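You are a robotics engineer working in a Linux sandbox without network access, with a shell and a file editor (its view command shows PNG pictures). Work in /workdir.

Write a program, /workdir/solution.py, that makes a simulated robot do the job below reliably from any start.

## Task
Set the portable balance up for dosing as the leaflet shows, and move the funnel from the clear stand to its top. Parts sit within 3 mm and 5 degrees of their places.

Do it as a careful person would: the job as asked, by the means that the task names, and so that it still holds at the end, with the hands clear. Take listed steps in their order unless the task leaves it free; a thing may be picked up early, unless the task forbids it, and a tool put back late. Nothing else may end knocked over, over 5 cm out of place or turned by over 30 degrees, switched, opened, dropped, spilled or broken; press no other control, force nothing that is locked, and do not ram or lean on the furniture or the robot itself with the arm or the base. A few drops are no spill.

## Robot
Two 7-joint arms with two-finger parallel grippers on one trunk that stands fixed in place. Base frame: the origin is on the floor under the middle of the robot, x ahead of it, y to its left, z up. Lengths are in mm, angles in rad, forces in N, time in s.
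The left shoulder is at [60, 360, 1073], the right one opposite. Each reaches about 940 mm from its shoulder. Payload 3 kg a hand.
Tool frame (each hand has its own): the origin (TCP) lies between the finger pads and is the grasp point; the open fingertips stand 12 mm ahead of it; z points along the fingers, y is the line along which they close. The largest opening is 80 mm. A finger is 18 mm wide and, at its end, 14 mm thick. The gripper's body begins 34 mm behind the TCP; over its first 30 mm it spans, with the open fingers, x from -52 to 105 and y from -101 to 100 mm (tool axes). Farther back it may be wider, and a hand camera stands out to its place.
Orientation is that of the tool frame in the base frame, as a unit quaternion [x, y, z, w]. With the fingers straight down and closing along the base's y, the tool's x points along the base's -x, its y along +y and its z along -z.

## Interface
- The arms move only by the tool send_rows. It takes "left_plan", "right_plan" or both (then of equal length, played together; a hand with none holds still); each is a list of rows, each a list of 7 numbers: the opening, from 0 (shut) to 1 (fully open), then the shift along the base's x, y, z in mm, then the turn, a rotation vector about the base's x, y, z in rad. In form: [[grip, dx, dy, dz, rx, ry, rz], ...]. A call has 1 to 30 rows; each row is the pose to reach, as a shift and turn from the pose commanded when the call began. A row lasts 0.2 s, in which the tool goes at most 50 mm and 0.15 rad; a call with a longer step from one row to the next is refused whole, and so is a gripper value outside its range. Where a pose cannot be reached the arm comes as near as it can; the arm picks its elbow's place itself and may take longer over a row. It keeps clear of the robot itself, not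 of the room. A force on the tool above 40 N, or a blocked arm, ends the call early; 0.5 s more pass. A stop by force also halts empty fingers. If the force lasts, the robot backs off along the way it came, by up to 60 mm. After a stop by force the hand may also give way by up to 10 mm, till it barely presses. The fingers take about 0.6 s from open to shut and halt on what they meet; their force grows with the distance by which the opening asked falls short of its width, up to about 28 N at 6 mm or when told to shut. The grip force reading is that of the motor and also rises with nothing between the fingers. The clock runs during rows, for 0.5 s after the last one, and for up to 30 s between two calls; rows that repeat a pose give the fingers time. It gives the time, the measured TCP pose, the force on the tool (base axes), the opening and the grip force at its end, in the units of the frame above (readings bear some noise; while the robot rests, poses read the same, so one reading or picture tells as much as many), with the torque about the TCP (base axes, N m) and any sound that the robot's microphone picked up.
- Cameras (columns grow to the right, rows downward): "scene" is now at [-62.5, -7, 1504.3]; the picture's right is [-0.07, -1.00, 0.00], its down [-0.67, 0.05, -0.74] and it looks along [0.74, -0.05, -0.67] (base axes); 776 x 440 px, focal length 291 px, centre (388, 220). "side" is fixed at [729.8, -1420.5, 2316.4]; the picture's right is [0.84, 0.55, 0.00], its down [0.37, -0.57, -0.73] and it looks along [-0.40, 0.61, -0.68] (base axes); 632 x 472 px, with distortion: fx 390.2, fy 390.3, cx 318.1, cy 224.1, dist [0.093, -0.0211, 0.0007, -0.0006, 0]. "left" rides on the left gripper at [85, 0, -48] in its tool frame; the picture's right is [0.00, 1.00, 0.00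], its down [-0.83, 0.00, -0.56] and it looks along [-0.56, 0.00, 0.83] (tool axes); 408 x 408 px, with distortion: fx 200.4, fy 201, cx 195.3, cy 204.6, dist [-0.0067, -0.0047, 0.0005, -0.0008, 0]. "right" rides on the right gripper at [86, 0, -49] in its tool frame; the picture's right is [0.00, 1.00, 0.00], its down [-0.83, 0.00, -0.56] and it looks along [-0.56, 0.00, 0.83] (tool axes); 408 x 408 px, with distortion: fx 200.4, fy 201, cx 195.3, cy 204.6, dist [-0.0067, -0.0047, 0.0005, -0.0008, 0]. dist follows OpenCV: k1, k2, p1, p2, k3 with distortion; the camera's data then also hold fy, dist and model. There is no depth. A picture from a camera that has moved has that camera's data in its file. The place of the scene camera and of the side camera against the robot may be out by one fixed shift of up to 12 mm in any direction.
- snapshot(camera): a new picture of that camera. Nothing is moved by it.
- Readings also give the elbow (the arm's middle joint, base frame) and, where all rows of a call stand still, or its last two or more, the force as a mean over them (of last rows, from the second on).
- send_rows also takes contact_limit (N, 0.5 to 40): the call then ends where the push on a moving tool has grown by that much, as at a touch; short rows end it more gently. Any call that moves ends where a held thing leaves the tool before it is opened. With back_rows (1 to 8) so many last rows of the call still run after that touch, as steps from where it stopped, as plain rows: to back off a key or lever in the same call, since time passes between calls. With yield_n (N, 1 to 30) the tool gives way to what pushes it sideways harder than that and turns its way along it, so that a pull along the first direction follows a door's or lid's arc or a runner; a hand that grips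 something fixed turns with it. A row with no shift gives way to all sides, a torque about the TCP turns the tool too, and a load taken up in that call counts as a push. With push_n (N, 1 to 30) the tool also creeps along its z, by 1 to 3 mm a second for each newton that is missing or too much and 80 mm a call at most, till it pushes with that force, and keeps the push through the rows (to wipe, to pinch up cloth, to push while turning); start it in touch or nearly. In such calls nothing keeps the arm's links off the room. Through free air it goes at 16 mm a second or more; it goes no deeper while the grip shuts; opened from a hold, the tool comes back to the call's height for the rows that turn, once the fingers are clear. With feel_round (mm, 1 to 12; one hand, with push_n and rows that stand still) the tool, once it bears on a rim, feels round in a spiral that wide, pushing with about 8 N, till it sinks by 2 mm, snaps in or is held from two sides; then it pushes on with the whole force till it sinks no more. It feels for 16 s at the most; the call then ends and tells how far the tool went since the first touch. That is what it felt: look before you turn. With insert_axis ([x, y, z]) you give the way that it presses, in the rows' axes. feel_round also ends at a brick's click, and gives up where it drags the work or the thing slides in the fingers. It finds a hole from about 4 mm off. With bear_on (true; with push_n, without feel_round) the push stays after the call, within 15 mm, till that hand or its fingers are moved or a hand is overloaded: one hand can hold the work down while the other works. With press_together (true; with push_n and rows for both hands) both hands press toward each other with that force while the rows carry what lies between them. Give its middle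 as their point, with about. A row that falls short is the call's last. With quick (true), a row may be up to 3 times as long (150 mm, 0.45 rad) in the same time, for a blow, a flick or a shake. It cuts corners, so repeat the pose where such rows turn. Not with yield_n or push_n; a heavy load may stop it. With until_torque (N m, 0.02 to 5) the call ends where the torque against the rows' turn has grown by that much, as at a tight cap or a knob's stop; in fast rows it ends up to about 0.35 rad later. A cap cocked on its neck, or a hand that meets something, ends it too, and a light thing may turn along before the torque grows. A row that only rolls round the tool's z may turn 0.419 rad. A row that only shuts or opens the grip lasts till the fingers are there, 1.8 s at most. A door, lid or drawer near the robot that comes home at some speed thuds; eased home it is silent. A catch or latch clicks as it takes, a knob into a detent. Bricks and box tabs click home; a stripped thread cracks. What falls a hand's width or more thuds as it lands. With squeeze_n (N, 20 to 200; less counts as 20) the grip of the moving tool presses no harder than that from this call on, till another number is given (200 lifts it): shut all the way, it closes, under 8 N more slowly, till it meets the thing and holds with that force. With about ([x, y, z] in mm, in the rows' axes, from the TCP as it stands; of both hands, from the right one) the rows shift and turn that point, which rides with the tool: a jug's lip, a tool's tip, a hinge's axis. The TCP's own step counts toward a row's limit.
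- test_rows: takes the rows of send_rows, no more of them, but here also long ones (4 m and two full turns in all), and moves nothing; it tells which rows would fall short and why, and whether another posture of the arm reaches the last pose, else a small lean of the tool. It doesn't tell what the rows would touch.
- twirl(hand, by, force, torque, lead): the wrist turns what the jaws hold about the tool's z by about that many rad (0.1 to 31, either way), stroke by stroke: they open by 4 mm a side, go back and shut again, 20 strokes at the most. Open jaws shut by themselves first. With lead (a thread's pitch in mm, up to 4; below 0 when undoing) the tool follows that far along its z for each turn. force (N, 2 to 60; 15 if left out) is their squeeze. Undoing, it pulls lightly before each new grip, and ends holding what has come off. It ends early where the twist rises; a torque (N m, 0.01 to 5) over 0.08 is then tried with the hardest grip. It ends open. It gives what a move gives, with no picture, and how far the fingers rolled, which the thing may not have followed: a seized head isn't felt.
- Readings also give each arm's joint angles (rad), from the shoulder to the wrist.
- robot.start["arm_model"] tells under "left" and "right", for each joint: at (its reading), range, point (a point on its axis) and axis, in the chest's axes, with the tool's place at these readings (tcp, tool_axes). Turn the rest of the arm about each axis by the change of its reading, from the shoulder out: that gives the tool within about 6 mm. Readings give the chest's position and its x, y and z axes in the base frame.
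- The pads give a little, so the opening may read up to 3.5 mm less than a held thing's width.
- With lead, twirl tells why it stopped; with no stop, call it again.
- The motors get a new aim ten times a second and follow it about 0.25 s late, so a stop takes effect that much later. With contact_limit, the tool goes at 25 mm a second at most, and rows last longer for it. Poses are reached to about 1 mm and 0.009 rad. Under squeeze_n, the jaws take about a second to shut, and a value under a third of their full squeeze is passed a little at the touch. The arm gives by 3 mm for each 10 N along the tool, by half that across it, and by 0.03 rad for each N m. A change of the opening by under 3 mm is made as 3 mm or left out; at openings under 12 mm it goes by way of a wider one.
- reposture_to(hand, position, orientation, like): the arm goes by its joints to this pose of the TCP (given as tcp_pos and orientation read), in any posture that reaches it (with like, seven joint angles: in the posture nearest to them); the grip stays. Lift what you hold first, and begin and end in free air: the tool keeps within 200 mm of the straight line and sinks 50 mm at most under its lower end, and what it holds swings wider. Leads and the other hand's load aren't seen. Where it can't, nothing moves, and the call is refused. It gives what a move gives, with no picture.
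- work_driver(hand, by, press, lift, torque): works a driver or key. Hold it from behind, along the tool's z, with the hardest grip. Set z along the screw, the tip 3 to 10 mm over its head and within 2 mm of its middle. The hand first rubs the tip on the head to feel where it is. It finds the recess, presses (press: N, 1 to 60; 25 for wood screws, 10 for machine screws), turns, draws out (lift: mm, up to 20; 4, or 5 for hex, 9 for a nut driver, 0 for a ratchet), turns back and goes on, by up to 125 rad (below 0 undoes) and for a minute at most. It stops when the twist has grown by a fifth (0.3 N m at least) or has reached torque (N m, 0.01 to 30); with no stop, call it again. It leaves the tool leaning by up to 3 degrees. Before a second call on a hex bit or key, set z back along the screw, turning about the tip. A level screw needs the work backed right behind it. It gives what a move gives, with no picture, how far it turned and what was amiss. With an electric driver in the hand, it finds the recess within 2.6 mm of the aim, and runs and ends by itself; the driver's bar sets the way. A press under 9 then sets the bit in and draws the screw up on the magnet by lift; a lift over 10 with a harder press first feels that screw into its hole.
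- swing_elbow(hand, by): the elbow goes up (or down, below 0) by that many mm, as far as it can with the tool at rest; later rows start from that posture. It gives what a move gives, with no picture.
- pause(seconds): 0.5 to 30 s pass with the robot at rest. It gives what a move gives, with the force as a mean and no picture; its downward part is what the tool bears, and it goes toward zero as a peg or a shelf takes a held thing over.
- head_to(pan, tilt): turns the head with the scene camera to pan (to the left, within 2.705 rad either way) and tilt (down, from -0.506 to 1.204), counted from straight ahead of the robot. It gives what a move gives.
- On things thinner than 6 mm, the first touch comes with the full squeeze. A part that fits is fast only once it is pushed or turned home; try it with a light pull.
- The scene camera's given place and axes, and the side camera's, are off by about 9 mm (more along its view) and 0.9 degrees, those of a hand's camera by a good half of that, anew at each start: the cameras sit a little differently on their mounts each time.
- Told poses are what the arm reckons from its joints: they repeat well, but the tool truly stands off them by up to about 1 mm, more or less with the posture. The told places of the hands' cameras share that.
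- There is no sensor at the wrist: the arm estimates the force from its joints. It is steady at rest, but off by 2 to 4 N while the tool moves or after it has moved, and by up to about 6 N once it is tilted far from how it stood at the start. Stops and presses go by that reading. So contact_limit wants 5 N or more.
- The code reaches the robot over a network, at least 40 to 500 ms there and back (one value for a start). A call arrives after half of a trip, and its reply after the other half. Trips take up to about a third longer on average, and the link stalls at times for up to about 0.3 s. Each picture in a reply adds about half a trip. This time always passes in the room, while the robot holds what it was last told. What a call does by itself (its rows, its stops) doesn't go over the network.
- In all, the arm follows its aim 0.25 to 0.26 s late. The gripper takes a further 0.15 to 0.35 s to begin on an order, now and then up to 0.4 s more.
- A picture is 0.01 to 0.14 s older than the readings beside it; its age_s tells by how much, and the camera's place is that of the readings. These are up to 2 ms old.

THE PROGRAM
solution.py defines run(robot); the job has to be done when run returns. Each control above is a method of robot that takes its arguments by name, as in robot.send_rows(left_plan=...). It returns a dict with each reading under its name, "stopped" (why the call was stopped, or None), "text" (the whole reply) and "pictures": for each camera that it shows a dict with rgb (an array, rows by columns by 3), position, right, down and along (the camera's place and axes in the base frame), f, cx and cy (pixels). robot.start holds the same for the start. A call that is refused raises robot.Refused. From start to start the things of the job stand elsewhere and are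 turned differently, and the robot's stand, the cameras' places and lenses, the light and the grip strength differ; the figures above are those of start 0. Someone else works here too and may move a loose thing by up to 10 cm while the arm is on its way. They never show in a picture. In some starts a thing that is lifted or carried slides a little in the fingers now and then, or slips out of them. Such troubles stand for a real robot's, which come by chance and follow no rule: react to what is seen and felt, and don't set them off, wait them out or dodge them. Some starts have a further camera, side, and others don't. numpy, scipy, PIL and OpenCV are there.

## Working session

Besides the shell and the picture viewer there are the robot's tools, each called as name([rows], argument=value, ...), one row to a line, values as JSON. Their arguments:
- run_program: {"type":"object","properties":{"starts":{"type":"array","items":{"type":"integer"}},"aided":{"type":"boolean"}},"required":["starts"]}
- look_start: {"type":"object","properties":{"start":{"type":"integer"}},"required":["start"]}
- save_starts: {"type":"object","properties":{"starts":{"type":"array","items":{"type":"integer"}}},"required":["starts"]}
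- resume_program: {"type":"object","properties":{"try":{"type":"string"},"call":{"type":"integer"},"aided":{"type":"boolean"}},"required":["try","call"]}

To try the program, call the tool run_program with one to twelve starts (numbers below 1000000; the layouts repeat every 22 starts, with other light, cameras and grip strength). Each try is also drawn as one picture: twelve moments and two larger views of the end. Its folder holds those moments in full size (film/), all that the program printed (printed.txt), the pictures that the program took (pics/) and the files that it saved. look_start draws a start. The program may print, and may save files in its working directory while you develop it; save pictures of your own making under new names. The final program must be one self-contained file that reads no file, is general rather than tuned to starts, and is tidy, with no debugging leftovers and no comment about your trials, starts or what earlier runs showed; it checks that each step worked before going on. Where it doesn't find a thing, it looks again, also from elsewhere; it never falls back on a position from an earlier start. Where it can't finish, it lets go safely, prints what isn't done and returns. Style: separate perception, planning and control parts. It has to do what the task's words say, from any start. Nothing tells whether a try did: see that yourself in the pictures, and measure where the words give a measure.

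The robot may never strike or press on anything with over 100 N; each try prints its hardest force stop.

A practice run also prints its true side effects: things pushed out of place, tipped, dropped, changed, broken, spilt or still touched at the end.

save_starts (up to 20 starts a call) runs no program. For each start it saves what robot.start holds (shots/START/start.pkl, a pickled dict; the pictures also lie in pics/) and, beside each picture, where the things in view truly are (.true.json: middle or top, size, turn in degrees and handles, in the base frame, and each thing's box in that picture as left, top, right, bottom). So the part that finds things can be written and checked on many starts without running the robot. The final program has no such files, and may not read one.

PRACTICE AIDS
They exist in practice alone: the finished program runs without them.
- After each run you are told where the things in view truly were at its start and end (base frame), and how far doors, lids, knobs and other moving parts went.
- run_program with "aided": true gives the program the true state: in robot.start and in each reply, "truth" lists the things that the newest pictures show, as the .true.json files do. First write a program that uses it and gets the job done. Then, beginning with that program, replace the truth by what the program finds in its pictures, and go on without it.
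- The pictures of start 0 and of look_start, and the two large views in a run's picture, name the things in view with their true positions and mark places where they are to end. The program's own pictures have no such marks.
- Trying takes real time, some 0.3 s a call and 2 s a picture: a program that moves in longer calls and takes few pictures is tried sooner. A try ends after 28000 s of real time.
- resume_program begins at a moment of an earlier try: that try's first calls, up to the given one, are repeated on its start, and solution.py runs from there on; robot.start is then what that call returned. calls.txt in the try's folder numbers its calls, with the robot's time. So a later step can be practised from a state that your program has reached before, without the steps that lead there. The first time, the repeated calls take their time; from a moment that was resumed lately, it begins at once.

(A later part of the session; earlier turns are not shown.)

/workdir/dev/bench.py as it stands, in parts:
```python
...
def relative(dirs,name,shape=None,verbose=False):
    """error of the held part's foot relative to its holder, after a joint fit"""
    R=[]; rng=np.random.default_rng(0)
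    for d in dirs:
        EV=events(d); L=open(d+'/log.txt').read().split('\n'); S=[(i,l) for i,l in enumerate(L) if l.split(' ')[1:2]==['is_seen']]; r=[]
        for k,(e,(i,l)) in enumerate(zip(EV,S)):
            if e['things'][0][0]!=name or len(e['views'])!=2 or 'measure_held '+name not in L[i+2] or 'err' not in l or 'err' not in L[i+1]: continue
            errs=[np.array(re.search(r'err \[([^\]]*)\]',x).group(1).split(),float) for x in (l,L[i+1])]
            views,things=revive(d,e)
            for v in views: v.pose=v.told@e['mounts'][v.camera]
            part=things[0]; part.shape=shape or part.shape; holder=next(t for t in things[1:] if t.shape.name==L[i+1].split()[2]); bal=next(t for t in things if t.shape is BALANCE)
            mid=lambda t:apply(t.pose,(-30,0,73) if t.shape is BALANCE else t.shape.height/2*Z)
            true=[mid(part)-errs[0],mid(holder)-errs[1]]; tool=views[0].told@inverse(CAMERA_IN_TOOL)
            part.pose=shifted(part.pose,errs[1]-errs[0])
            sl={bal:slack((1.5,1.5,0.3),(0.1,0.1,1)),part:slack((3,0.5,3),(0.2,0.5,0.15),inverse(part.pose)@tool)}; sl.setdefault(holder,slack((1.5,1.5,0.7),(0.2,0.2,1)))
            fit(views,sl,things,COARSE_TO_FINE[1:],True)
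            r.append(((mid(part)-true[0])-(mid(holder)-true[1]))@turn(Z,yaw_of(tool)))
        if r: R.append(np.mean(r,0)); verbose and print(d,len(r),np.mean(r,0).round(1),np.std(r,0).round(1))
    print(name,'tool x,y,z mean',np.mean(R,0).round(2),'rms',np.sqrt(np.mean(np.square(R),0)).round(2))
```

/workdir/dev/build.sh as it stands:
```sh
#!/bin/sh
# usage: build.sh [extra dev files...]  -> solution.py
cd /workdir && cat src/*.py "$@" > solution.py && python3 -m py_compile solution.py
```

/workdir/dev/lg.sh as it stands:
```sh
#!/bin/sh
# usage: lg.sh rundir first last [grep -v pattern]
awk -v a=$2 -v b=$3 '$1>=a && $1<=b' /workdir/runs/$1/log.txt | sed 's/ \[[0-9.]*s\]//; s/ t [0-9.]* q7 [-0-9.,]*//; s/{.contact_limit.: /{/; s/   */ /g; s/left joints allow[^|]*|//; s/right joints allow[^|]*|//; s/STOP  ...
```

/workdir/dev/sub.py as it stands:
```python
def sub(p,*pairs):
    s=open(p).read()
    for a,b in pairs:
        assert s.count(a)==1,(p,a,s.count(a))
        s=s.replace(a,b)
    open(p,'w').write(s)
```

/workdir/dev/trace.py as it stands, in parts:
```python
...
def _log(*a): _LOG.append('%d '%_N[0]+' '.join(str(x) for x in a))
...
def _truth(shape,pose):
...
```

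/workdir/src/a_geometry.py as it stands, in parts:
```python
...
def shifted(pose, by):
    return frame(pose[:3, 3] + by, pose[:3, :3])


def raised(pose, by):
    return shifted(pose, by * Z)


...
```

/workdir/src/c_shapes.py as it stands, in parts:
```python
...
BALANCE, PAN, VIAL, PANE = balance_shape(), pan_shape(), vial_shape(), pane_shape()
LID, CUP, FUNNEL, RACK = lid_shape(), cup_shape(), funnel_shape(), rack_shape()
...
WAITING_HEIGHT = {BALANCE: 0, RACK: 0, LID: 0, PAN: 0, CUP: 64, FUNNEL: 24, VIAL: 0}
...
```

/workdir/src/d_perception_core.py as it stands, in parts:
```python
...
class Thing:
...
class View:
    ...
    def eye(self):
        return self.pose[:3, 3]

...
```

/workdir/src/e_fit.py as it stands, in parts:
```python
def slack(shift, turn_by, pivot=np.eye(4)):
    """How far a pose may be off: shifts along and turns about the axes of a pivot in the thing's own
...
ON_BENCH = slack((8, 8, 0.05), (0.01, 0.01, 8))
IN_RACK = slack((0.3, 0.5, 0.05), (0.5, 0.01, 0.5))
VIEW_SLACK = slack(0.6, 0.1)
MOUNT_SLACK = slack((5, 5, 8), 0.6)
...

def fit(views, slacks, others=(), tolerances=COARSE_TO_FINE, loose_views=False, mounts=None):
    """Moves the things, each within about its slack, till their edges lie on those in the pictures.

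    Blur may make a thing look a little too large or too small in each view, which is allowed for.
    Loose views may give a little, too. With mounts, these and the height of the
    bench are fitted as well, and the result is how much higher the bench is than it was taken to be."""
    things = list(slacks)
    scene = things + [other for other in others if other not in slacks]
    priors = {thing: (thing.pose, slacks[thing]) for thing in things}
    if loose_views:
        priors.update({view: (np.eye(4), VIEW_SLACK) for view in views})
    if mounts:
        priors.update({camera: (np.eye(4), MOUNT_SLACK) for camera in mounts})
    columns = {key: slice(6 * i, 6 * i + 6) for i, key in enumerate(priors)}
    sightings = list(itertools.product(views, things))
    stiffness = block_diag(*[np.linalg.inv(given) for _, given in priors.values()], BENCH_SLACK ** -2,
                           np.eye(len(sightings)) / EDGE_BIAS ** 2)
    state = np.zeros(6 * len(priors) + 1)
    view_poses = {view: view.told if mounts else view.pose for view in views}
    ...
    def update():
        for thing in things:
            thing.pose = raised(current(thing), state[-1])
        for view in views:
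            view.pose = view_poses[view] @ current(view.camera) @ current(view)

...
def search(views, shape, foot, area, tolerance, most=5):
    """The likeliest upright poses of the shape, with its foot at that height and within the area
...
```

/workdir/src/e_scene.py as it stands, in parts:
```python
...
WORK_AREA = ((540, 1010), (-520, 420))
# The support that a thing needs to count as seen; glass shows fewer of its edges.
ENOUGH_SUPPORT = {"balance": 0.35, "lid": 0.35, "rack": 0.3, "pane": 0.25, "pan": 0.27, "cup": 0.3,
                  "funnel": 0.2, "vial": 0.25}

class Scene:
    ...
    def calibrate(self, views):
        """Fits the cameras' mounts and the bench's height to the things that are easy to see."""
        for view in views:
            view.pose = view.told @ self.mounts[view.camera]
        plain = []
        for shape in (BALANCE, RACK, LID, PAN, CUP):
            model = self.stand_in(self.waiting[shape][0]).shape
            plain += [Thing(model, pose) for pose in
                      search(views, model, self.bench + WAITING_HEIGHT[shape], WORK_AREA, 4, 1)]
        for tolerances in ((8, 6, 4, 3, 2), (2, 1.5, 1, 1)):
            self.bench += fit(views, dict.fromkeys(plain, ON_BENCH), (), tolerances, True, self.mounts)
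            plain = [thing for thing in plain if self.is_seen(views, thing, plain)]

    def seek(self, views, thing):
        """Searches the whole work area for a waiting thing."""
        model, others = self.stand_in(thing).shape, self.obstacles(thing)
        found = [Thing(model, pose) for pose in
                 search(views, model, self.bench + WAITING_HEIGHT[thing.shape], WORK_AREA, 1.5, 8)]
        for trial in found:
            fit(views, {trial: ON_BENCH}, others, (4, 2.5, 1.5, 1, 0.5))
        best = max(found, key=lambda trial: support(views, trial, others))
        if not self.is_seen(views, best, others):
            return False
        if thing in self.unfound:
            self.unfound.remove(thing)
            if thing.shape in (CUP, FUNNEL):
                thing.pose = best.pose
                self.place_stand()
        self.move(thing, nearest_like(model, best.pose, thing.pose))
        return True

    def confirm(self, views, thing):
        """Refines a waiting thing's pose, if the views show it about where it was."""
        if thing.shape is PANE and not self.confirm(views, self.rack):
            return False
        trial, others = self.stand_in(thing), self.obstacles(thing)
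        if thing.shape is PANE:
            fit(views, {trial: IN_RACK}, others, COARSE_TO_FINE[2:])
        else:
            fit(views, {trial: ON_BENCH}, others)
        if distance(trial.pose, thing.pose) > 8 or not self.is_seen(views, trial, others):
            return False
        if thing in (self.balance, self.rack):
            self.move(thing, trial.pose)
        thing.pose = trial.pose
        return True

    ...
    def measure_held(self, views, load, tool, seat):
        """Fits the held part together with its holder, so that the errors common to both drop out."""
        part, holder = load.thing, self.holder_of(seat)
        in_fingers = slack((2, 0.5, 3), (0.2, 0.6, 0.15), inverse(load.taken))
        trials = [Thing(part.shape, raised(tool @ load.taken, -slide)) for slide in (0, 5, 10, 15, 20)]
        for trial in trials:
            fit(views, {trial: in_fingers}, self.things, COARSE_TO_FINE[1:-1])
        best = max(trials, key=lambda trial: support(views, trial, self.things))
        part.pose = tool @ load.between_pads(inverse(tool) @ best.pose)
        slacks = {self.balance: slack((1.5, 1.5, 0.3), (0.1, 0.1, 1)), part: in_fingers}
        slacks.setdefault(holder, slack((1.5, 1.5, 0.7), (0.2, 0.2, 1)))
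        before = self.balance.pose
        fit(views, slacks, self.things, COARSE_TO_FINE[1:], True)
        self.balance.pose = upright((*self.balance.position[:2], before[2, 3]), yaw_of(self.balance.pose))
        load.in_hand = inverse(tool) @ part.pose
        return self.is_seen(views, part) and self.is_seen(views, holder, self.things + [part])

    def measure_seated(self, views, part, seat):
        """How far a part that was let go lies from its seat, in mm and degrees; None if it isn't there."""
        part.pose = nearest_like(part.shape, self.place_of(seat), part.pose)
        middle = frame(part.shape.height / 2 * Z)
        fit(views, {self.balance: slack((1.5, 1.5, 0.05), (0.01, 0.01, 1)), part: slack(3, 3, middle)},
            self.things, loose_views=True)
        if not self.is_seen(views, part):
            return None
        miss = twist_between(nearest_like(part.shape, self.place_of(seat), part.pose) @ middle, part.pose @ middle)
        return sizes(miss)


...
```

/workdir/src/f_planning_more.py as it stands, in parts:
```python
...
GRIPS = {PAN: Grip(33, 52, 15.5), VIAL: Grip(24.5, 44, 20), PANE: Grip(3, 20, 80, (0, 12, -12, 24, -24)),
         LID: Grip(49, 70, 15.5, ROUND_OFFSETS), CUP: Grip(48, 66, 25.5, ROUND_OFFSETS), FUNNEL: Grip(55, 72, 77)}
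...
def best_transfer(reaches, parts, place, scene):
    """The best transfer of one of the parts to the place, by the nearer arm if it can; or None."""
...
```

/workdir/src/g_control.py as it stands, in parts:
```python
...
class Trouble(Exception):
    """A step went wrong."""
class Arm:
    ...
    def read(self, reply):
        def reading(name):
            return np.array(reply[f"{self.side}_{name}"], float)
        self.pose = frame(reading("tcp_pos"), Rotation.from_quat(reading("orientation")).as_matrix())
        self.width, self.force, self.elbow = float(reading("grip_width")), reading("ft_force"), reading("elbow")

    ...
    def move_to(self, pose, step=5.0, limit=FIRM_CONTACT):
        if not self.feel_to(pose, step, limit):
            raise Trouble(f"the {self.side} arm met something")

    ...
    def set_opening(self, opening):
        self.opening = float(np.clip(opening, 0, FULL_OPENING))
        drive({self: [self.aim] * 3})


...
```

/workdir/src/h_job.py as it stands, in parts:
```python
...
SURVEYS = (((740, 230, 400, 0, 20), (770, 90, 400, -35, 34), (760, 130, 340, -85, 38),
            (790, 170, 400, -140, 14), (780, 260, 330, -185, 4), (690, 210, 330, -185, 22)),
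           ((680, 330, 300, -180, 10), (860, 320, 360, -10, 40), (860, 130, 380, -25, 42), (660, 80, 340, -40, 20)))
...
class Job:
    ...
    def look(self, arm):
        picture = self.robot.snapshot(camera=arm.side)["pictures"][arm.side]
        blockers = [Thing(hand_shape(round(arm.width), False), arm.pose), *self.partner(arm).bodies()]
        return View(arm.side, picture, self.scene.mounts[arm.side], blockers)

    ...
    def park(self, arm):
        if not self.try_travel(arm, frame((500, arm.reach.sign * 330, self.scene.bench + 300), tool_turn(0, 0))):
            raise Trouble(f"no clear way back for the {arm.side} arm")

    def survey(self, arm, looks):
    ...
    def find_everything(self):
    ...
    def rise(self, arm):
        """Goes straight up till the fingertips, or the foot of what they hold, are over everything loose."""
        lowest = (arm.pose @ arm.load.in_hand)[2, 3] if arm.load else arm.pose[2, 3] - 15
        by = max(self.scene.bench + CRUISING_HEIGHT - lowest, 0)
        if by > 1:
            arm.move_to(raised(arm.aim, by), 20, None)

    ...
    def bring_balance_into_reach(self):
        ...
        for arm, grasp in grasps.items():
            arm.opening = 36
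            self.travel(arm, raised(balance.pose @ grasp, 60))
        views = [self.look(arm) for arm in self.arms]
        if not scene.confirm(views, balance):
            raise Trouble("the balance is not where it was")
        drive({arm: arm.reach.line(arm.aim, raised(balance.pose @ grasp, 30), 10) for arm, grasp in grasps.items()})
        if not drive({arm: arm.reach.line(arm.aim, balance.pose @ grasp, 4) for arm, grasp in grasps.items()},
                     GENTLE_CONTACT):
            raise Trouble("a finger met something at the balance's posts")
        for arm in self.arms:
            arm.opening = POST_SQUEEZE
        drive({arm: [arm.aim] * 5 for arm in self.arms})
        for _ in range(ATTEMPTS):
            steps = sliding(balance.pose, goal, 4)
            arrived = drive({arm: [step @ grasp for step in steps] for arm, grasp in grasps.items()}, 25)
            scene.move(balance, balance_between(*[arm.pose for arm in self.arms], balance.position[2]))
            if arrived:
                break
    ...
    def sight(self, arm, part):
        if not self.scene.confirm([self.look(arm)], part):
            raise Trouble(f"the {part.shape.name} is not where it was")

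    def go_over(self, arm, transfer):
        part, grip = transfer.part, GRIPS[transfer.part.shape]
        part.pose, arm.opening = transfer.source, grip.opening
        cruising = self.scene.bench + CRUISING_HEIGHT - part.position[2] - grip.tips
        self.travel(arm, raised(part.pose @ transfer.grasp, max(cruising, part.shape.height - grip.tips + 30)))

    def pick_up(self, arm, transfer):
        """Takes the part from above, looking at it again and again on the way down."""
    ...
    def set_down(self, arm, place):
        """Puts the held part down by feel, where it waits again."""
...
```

```bash
cd /workdir && grep -n "loose_views\|VIEW_SLACK\|, True" src/*.py && python3 - <<'E'
exec(open('dev/sub.py').read())
sub('src/e_fit.py',('loose_views=False, mounts','view_slack=None, mounts'),('''    if loose_views:
        priors.update({view: (np.eye(4), VIEW_SLACK) for view in views})''','''    if view_slack is not None:
        priors.update({view: (np.eye(4), view_slack) for view in views})'''),
('VIEW_SLACK = slack(0.6, 0.1)','VIEW_SLACK, LONE_VIEW_SLACK = slack(0.6, 0.1), slack(1.2, 0.2)'),
('''    Blur may make a thing look a little too large or too small in each view, which is allowed for.
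    Loose views may give a little, too. With mounts, these and the height of the
    bench are fitted as well, and the result is how much higher the bench is than it was taken to be."""''','''    Blur may make a thing look a little too large or too small in each view, which is allowed for.
    With a slack of their own, the views give a little, too. With mounts, these and the height of the
    bench are fitted as well, and the result is how much higher the bench is than it was taken to be."""'''))
sub('src/e_scene.py',('tolerances, True, self.mounts','tolerances, VIEW_SLACK, self.mounts'),('COARSE_TO_FINE[1:], True)','COARSE_TO_FINE[1:], VIEW_SLACK)'),('loose_views=True','view_slack=VIEW_SLACK'),
('''        if thing.shape is PANE and not self.confirm(views, self.rack):
            return False
        trial''','''        if thing.shape is PANE:
            self.confirm(views, self.rack)
        trial'''),
('fit(views, {trial: ON_BENCH}, others)\n','fit(views, {trial: ON_BENCH}, others, view_slack=LONE_VIEW_SLACK)\n'),
('''        found = [Thing(model, pose) for pose in
                 search(views, model, self.bench + WAITING_HEIGHT[thing.shape], WORK_AREA, 1.5, 8)]
''','''        poses = search(views, model, self.bench + WAITING_HEIGHT[thing.shape], WORK_AREA, 1.5, 8)
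        found = [Thing(model, pose) for pose in poses + ([] if thing in self.unfound else [thing.pose])]
'''),
('''"balance": 0.35, "lid": 0.35, "rack": 0.3, "pane": 0.25, "pan": 0.27, "cup": 0.3,
                  "funnel": 0.2, "vial": 0.25}''','''"balance": 0.35, "lid": 0.42, "rack": 0.35, "pane": 0.3, "pan": 0.3, "cup": 0.36,
                  "funnel": 0.19, "vial": 0.27}'''))
sub('src/h_job.py',('''GENTLE_CONTACT)
        self.sight(arm, part)
''','''GENTLE_CONTACT)
        scene.confirm([self.look(arm)], part)
'''))
E
sed -i 's/COARSE_TO_FINE\[1:\],True)/COARSE_TO_FINE[1:],VIEW_SLACK)/; s/,len(c\[.views.\])==2);/,VIEW_SLACK if len(c["views"])==2 else None);/' dev/bench.py dev/t_pane.py
cat > dev/x_slip.py <<'E'


def _do(self):
    import os
    try:
        k=int(open('/workdir/dev/counter').read()); open('/workdir/dev/counter','w').write(str(k+1))
    except Exception as e:
        _log('nocounter',e); k=os.urandom(1)[0]
    self.find_everything(); scene=self.scene
    order=[VIAL,FUNNEL,PANE,CUP,LID]; order=order[k%5:]+order[:k%5]
    _log('ORDER',[s.name for s in order])
    for shape in order:
        part=scene.waiting[shape][0]
        t=best_transfer([a.reach for a in self.arms],[part],part.pose,scene); arm=next(a for a in self.arms if a.reach is t.reach)
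        try:
            self.go_over(arm,t); self.pick_up(arm,t); top=arm.aim
            arm.move_to(shifted(top,(-40,-arm.reach.sign*120,0)),28,None); arm.move_to(top,28,None)
            self.set_down(arm,t.source)
        except Trouble:
            arm.load=None; arm.set_opening(80); self.robot.pause(seconds=2); self.rise(arm); self.look(arm); _log('AFTER',shape.name,_truth(shape,arm.pose)); self.park(arm); self.look(arm); return
        self.park(arm)
Job.do=_do
E
echo 0 > dev/counter; dev/build.sh dev/trace.py dev/x_slip.py
```

```text
src/b_shapes_core.py:40:    return edge_points(*along(a, b), np.add(face, other_face), (face, other_face), cue, 0, True)
src/e_fit.py:14:VIEW_SLACK = slack(0.6, 0.1)
src/e_fit.py:31:def fit(views, slacks, others=(), tolerances=COARSE_TO_FINE, loose_views=False, mounts=None):
src/e_fit.py:40:    if loose_views:
src/e_fit.py:41:        priors.update({view: (np.eye(4), VIEW_SLACK) for view in views})
src/e_scene.py:65:            self.bench += fit(views, dict.fromkeys(plain, ON_BENCH), (), tolerances, True, self.mounts)
src/e_scene.py:120:        fit(views, slacks, self.things, COARSE_TO_FINE[1:], True)
src/e_scene.py:130:            self.things, loose_views=True)
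src/h_job.py:162:        return direct, True
```

run_program(starts=[6,2], aided=true)

```text
start 6: the program ran to its end; ended at 221 s after 141 calls; force stops 0; side effects: none; picture: runs/026_start6/film.png
truly, at the start (base frame, mm): black vial pan middle [667.0, -184.0, 738.0], turned -92.0 degrees; dosing vial middle [810.0, -372.0, 753.0], turned -79.0 degrees; glass pane middle [668.0, 310.0, 782.0], turned 22.0 degrees; glass pane middle [683.0, 273.0, 782.0], turned 22.0 degrees; glass pane middle [698.0, 236.0, 782.0], turned 22.0 degrees; glass pane middle [713.0, 199.0, 782.0], turned 22.0 degrees; shield lid middle [899.0, 240.0, 740.0], turned -81.0 degrees; black funnel cup middle [901.0, -205.0, 810.0], turned -128.0 degrees; powder funnel middle [858.0, -260.0, 795.0], turned -128.0 degrees; pane rack middle [691.0, 254.0, 739.0], turned -68.0 degrees; portable balance middle [780.0, -50.0, 798.0], turned -90.0 degrees; clear stand middle [879.0, -233.0, 767.0], turned -128.0 degrees
truly, at the end (base frame, mm): black vial pan middle [667.0, -184.0, 738.0], turned -92.0 degrees; dosing vial middle [810.0, -372.0, 753.0], turned -79.0 degrees; glass pane middle [667.0, 310.0, 782.0], turned 23.0 degrees; glass pane middle [683.0, 273.0, 782.0], turned 23.0 degrees; glass pane middle [698.0, 236.0, 782.0], turned 23.0 degrees; glass pane middle [713.0, 199.0, 782.0], turned 23.0 degrees; shield lid middle [901.0, 244.0, 740.0], turned -81.0 degrees; black funnel cup middle [902.0, -204.0, 810.0], turned -127.0 degrees; powder funnel middle [859.0, -260.0, 795.0], turned -128.0 degrees; pane rack middle [690.0, 255.0, 739.0], turned -67.0 degrees

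start 2: the program ran to its end; ended at 292 s after 183 calls; force stops 0; side effects: none; picture: runs/026_start2/film.png
truly, at the start (base frame, mm): black vial pan middle [733.0, -240.0, 738.0], turned -108.0 degrees; dosing vial middle [735.0, -334.0, 753.0], turned -81.0 degrees; glass pane middle [737.0, 205.0, 782.0], turned -14.0 degrees; glass pane middle [728.0, 167.0, 782.0], turned -14.0 degrees; glass pane middle [719.0, 128.0, 782.0], turned -14.0 degrees; glass pane middle [709.0, 89.0, 782.0], turned -14.0 degrees; shield lid middle [909.0, 225.0, 740.0], turned -84.0 degrees; black funnel cup middle [842.0, -305.0, 810.0], turned -71.0 degrees; powder funnel middle [865.0, -371.0, 795.0], turned -71.0 degrees; pane rack middle [723.0, 147.0, 739.0], turned -104.0 degrees; clear stand middle [854.0, -339.0, 767.0], turned -71.0 degrees; portable balance middle [780.0, -50.0, 798.0], turned -90.0 degrees
truly, at the end (base frame, mm): black vial pan middle [733.0, -240.0, 738.0], turned -108.0 degrees; dosing vial middle [734.0, -336.0, 753.0], turned -81.0 degrees; glass pane middle [737.0, 205.0, 782.0], turned -14.0 degrees; glass pane middle [728.0, 167.0, 782.0], turned -14.0 degrees; glass pane middle [719.0, 128.0, 782.0], turned -14.0 degrees; glass pane middle [708.0, 89.0, 782.0], turned -14.0 degrees; shield lid middle [910.0, 226.0, 740.0], turned -85.0 degrees; black funnel cup middle [843.0, -307.0, 810.0], turned -72.0 degrees; powder funnel middle [864.0, -373.0, 794.0], turned -79.0 degrees; pane rack middle [723.0, 147.0, 739.0], turned -104.0 degrees; clear stand middle [854.0, -340.0, 767.0], turned -72.0 degrees
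```

```bash
cd /workdir && cat dev/counter; for s in 6 2; do grep -h 'ORDER\|TROUBLE\|AFTER\|heard\|nocounter\|left the tool' runs/026_start$s/log.txt | cut -c1-170; done; echo; W=140 dev/lg.sh 026_start6 118 141 'is_seen' | tail -14; grep -h -B3 'left the tool' runs/020_start2/log.txt runs/025_start18/log.txt runs/025_start14/log.txt runs/024_start6/log.txt | grep rows | sed 's/q7 [-0-9,]*//' | cut -c1-150 | grep -v TEXT
```

```text
240 ORDER ['funnel', 'pane', 'cup', 'lid', 'vial']
134    rows l 10 [  0.    0.  141.6] g0  -> [894.1 243.2 848. ] f [-0.5 -2.1 -1.2] w 0.0 t 211.8 q7 -3,65,17,58,-14,40,-10 STOP stopped in row 5 (left hand): the held thi
134    TEXT left joints allow a turn about the tool's z of: [3.665, -2.443] | stopped in row 5 (left hand): the held thing left the tool; the commanded pose is now the me
134 TROUBLE the lid slipped out of the fingers
138 AFTER lid  TRUE [901.0, 244.0, 740.0] err [ -2.4  -2.8 158.6] yaw -81.0 tilt 0
40 ORDER ['vial', 'funnel', 'pane', 'cup', 'lid']

124 rows l 11 [ 394.4 -86.6 -112.9] g70 -> [894.5 243.4 911.6] f [-1.4 -2.2 -1.5] w 70.1
126 rows l 11 [ -0.5 -1.2 -133. ] g70 -> [894.1 242.3 779. ] f [-1.4 -1.4 -0.7] w 70.1
128 rows l 2 [-0. 0.3 0. ] g70 {12.0} -> [894. 242.5 779. ] f [-1.4 -1.4 -0.6] w 70.1
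129 rows l 2 [-0. -0.1 -0.6] g70 {12.0} -> [893.8 242.2 778. ] f [-0.9 -1.5 -0.4] w 70.1
130 rows l 8 [ 0. 0. -23.5] g70 {7.0} -> [894.1 242.6 754.7] f [-1.1 -1.3 -1.3] w 70.1
132 rows l 3 [0. 0. 0.] g0 -> [894.1 242.5 754.8] f [-0.8 -1.4 -1.1] w 49.6
133 rows l 9 [ 0. 0. 30.] g0 {12.0} -> [893.7 242.6 785.1] f [-0.7 -1.2 -3.2] w 49.6
134 rows l 10 [ 0. 0. 141.6] g0 -> [894.1 243.2 848. ] f [-0.5 -2.1 -1.2] w 0.0 STOP 5 (left hand): the held thing left the tool; the comman
134 TEXT  stopped in row 5 (left hand): the held thing left the tool; the commanded pose is now the measured one
134 TROUBLE the lid slipped out of the fingers
135 rows l 3 [0. 0. 0.] g80 -> [894.1 243. 848.4] f [-0.6 -2.3 -1. ] w 80.0
137 rows l 6 [ 0. 0. 63.6] g80 -> [893.9 243. 912.2] f [-1.1 -2. -2.3] w 80.0
138 AFTER lid err [ -2.4 -2.8 158.6] yaw -81.0 tilt 0
140 rows l 11 [-393.9 87. 112.8] g80 -> [ 500.3 330.3 1024. ] f [-0.6 -0.1 -0.3] w 80.0
51    rows r 3 [0. 0. 0.] g0  -> [ 732.6 -241.   754. ] f [0.1 1.5 2.7] w 33.0 t 111.1 .83
52    rows r 9 [ 0.  0. 30.] g0 {'contact_limit': 12.0} -> [ 732.3 -240.7  784. ] f [-0.4  0.5  1.8] w 33.0 t 113.5 .82
53    rows r 10 [  0.    0.  141.8] g0  -> [ 731.9 -240.8  925.6] f [ 0.   2.1 -0.6] w 33.0 t 116.0 .76
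54    rows r 9 [ 43.8 209.9   0.2] g0  -> [ 752.3 -147.2  925.6] f [ 0.1 -0.9  0.1] w 0.0 t 117.3 .59 STOP stopped in row 4 (right hand): the held thi
243    rows l 3 [0. 0. 0.] g0  -> [649.3 123.  826.7] f [-0.1 -0.6  1.7] w 2.5 t 437.7 
244    rows l 9 [ 0.  0. 30.] g0 {'contact_limit': 12.0} -> [649.6 122.5 856.9] f [ 0.3 -0.1  0.7] w 2.5 t 440.3 
245    rows l 9 [  0.    0.  133.4] g0  -> [649.6 123.5 907.1] f [ 0.8 -0.5  0.6] w 0.0 t 441.7  STOP stopped in row 4 (left hand): the held thing lef
320    rows l 3 [0. 0. 0.] g0  -> [693.1 210.2 827.6] f [-0.1  0.8  0.3] w 2.8 t 504.3 
321    rows l 9 [ 0.  0. 30.] g0 {'contact_limit': 12.0} -> [693.1 209.6 854. ] f [-0.7  0.4 -0.9] w 0.0 t 506.2  STOP stopped in row 8 (left hand): t
76    rows r 3 [0. 0. 0.] g0  -> [ 667.4 -182.7  753.6] f [ 0.9 -0.5  1.1] w 33.0 t 117.7 
77    rows r 9 [ 0.  0. 30.] g0 {'contact_limit': 12.0} -> [ 667.5 -182.3  783.1] f [ 0.8 -0.2 -0.2] w 33.0 t 120.0 
78    rows r 10 [  0.   0. 143.] g0  -> [ 667.3 -182.3  901.3] f [ 1.5 -0.1  0.5] w 0.0 t 122.1  STOP stopped in row 8 (right hand): the held thing le
```

```bash
cd /workdir && cat > dev/x_drop.py <<'E'


def _do(self):
    k=int(open('/workdir/dev/counter').read()); open('/workdir/dev/counter','w').write(str(k+1))
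    self.find_everything(); scene=self.scene
    h=(50,100,155)[k%3]; _log('HEIGHT',h)
    def rise(arm):
        if arm.load: raise Trouble('drop')
        Job.rise(self,arm)
    self.rise=rise
    for part in [scene.waiting[VIAL][0],scene.waiting[CUP][0],scene.waiting[FUNNEL][0],scene.waiting[PANE][0],scene.waiting[PANE][3],scene.waiting[PAN][0]]:
        t=best_transfer([a.reach for a in self.arms],[part],part.pose,scene); arm=next(a for a in self.arms if a.reach is t.reach)
        try:
            self.go_over(arm,t); self.pick_up(arm,t)
        except Trouble:
            if arm.load:
                try: arm.move_to(raised(arm.aim,h-30),20,None)
                except Trouble: pass
            arm.load=None; arm.set_opening(GRIPS[part.shape].width+8); self.robot.pause(seconds=2); self.rise(arm); self.look(arm); _log('AFTER',part.shape.name,_truth(part.shape,part.pose))
    for arm in self.arms: self.survey(arm,SURVEYS[0])
Job.do=_do
E
echo 0 > dev/counter; dev/build.sh dev/trace.py dev/x_drop.py
```

```text
(no output)
```

run_program(starts=[13,16,0], aided=true)

```text
start 13: the program ran to its end; ended at 249 s after 170 calls; force stops 0; side effects: none; picture: runs/027_start13/film.png
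truly, at the start (base frame, mm): black vial pan middle [614.0, -212.0, 738.0], turned -86.0 degrees; dosing vial middle [752.0, -325.0, 753.0], turned -95.0 degrees; glass pane middle [679.0, 280.0, 782.0], turned 4.0 degrees; glass pane middle [682.0, 240.0, 782.0], turned 4.0 degrees; glass pane middle [685.0, 200.0, 782.0], turned 4.0 degrees; glass pane middle [688.0, 161.0, 782.0], turned 4.0 degrees; shield lid middle [869.0, 219.0, 740.0], turned -73.0 degrees; black funnel cup middle [875.0, -281.0, 810.0], turned -108.0 degrees; powder funnel middle [853.0, -348.0, 795.0], turned -108.0 degrees; pane rack middle [684.0, 220.0, 739.0], turned -86.0 degrees; portable balance middle [780.0, -50.0, 798.0], turned -90.0 degrees; clear stand middle [864.0, -316.0, 767.0], turned -108.0 degrees
truly, at the end (base frame, mm): black vial pan middle [614.0, -211.0, 738.0], turned -86.0 degrees; dosing vial middle [751.0, -325.0, 753.0], turned -95.0 degrees; glass pane middle [674.0, 338.0, 731.0], turned 6.0 degrees; glass pane middle [682.0, 240.0, 782.0], turned 4.0 degrees; glass pane middle [685.0, 202.0, 782.0], turned 4.0 degrees; glass pane middle [687.0, 182.0, 795.0], turned 4.0 degrees; shield lid middle [869.0, 219.0, 740.0], turned -73.0 degrees; black funnel cup middle [875.0, -279.0, 810.0], turned -107.0 degrees; powder funnel middle [854.0, -346.0, 795.0], turned -108.0 degrees; pane rack middle [684.0, 220.0, 739.0], turned -86.0 degrees

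start 16: the program ran to its end; ended at 246 s after 173 calls; force stops 0; side effects: none; picture: runs/027_start16/film.png
truly, at the start (base frame, mm): black vial pan middle [629.0, -176.0, 738.0], turned -97.0 degrees; dosing vial middle [620.0, -261.0, 753.0], turned -90.0 degrees; glass pane middle [678.0, 197.0, 782.0], turned -24.0 degrees; glass pane middle [661.0, 160.0, 782.0], turned -24.0 degrees; glass pane middle [645.0, 124.0, 782.0], turned -24.0 degrees; glass pane middle [629.0, 87.0, 782.0], turned -24.0 degrees; shield lid middle [821.0, 170.0, 740.0], turned -94.0 degrees; black funnel cup middle [834.0, -261.0, 810.0], turned -69.0 degrees; powder funnel middle [858.0, -327.0, 795.0], turned -69.0 degrees; pane rack middle [653.0, 142.0, 739.0], turned -114.0 degrees; portable balance middle [780.0, -50.0, 798.0], turned -90.0 degrees; clear stand middle [846.0, -295.0, 767.0], turned -69.0 degrees
truly, at the end (base frame, mm): black vial pan middle [628.0, -176.0, 738.0], turned -97.0 degrees; dosing vial middle [620.0, -260.0, 753.0], turned -90.0 degrees; glass pane middle [677.0, 197.0, 782.0], turned -24.0 degrees; glass pane middle [661.0, 160.0, 782.0], turned -24.0 degrees; glass pane middle [645.0, 124.0, 782.0], turned -24.0 degrees; glass pane middle [634.0, 83.0, 782.0], turned -24.0 degrees; shield lid middle [821.0, 170.0, 740.0], turned -94.0 degrees; black funnel cup middle [833.0, -261.0, 810.0], turned -73.0 degrees; powder funnel middle [858.0, -327.0, 795.0], turned -69.0 degrees; pane rack middle [653.0, 142.0, 739.0], turned -114.0 degrees; clear stand middle [846.0, -295.0, 767.0], turned -69.0 degrees

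start 0: the program ran to its end; ended at 262 s after 183 calls; force stops 0; side effects: none; picture: runs/027_start0/film.png
truly, at the start (base frame, mm): black vial pan middle [618.0, -160.0, 738.0], turned -79.0 degrees; dosing vial middle [679.0, -326.0, 753.0], turned -109.0 degrees; glass pane middle [722.0, 281.0, 782.0], turned -3.0 degrees; glass pane middle [720.0, 241.0, 782.0], turned -3.0 degrees; glass pane middle [718.0, 201.0, 782.0], turned -3.0 degrees; glass pane middle [716.0, 161.0, 782.0], turned -3.0 degrees; shield lid middle [864.0, 125.0, 740.0], turned -85.0 degrees; black funnel cup middle [843.0, -267.0, 810.0], turned -74.0 degrees; powder funnel middle [862.0, -334.0, 795.0], turned -74.0 degrees; pane rack middle [719.0, 221.0, 739.0], turned -93.0 degrees; clear stand middle [853.0, -301.0, 767.0], turned -74.0 degrees; portable balance middle [780.0, -50.0, 798.0], turned -90.0 degrees
truly, at the end (base frame, mm): black vial pan middle [617.0, -161.0, 738.0], turned -78.0 degrees; dosing vial middle [678.0, -326.0, 753.0], turned -109.0 degrees; glass pane middle [721.0, 282.0, 782.0], turned -3.0 degrees; glass pane middle [720.0, 242.0, 782.0], turned -3.0 degrees; glass pane middle [718.0, 202.0, 782.0], turned -3.0 degrees; glass pane middle [714.0, 104.0, 731.0], turned -4.0 degrees; shield lid middle [864.0, 125.0, 740.0], turned -85.0 degrees; black funnel cup middle [842.0, -265.0, 810.0], turned -77.0 degrees; powder funnel middle [861.0, -333.0, 795.0], turned -75.0 degrees; pane rack middle [719.0, 222.0, 739.0], turned -93.0 degrees; clear stand middle [852.0, -300.0, 767.0], turned -75.0 degrees
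```

```bash
cd /workdir && for s in 13 16 0; do grep -h 'HEIGHT\|AFTER\|slipped' runs/027_start$s/log.txt | sed 's/TRUE//' | cut -c1-110; done; cat > /tmp/m.py <<'E'
import glob,cv2,numpy as np
ims=[]
for d,idx in (('027_start13',(-12,-11,-9)),('027_start0',(-11,))):
    fs=sorted(glob.glob('/workdir/runs/%s/pics/*.png'%d),key=lambda f:int(f.split('/')[-1].split('_')[0]))
    ims+=[cv2.resize(cv2.imread(fs[i])[::-1,::-1],(330,330),interpolation=cv2.INTER_AREA) for i in idx]
cv2.imwrite('/workdir/v/a.png',np.hstack(ims))
E
python3 /tmp/m.py
```

```text
40 HEIGHT 155
55 AFTER vial   [751.0, -325.0, 753.0] err [-0.   0.6  1. ] yaw -95.0 tilt 0
69 AFTER cup   [875.0, -281.0, 810.0] err [-1.1  0.1  0.5] yaw -108.0 tilt 0
83 AFTER funnel   [854.0, -346.0, 795.0] err [-3.1 -0.2  0.5] yaw -108.0 tilt 0
97 AFTER pane   [682.0, 240.0, 782.0] err [-4.1 39.6  0.5] yaw 4.0 tilt 0
114 AFTER pane   [687.0, 182.0, 795.0] err [ -0.2 -22.6 -12.5] yaw 4.0 tilt 27
130 AFTER pan   [614.0, -211.0, 738.0] err [-1.1 -0.4  0.5] yaw -86.0 tilt 0
40 HEIGHT 100
58 AFTER vial   [620.0, -260.0, 753.0] err [ 0.2 -0.4  1.6] yaw -90.0 tilt 0
75 AFTER cup   [833.0, -262.0, 810.0] err [-0.6  0.3  1. ] yaw -73.0 tilt 0
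87 AFTER funnel   [858.0, -327.0, 795.0] err [-1.   0.8  1.1] yaw -69.0 tilt 0
101 AFTER pane   [634.0, 83.0, 782.0] err [-4.5  3.7  1. ] yaw -24.0 tilt 2
118 AFTER pane   [677.0, 197.0, 782.0] err [ 1.3 -1.1  1. ] yaw -24.0 tilt 0
133 AFTER pan   [628.0, -176.0, 738.0] err [-0.4 -0.4  1.1] yaw -97.0 tilt 0
40 HEIGHT 50
58 AFTER vial   [678.0, -326.0, 753.0] err [2.4 0.2 0.7] yaw -109.0 tilt 0
73 AFTER cup   [843.0, -266.0, 810.0] err [1.1 0.  0.2] yaw -75.0 tilt 0
89 AFTER funnel   [861.0, -333.0, 795.0] err [0.6 0.9 0.2] yaw -75.0 tilt 1
107 AFTER pane   [718.0, 202.0, 782.0] err [ -2.6 -38.6   0.1] yaw -3.0 tilt 0
120 TROUBLE the pane slipped out of the fingers
121 TROUBLE the pane slipped out of the fingers
125 AFTER pane   [721.0, 282.0, 782.0] err [0.8 1.4 0.1] yaw -3.0 tilt 0
143 AFTER pan   [617.0, -161.0, 738.0] err [2.3 2.2 0.2] yaw -78.0 tilt 0
```

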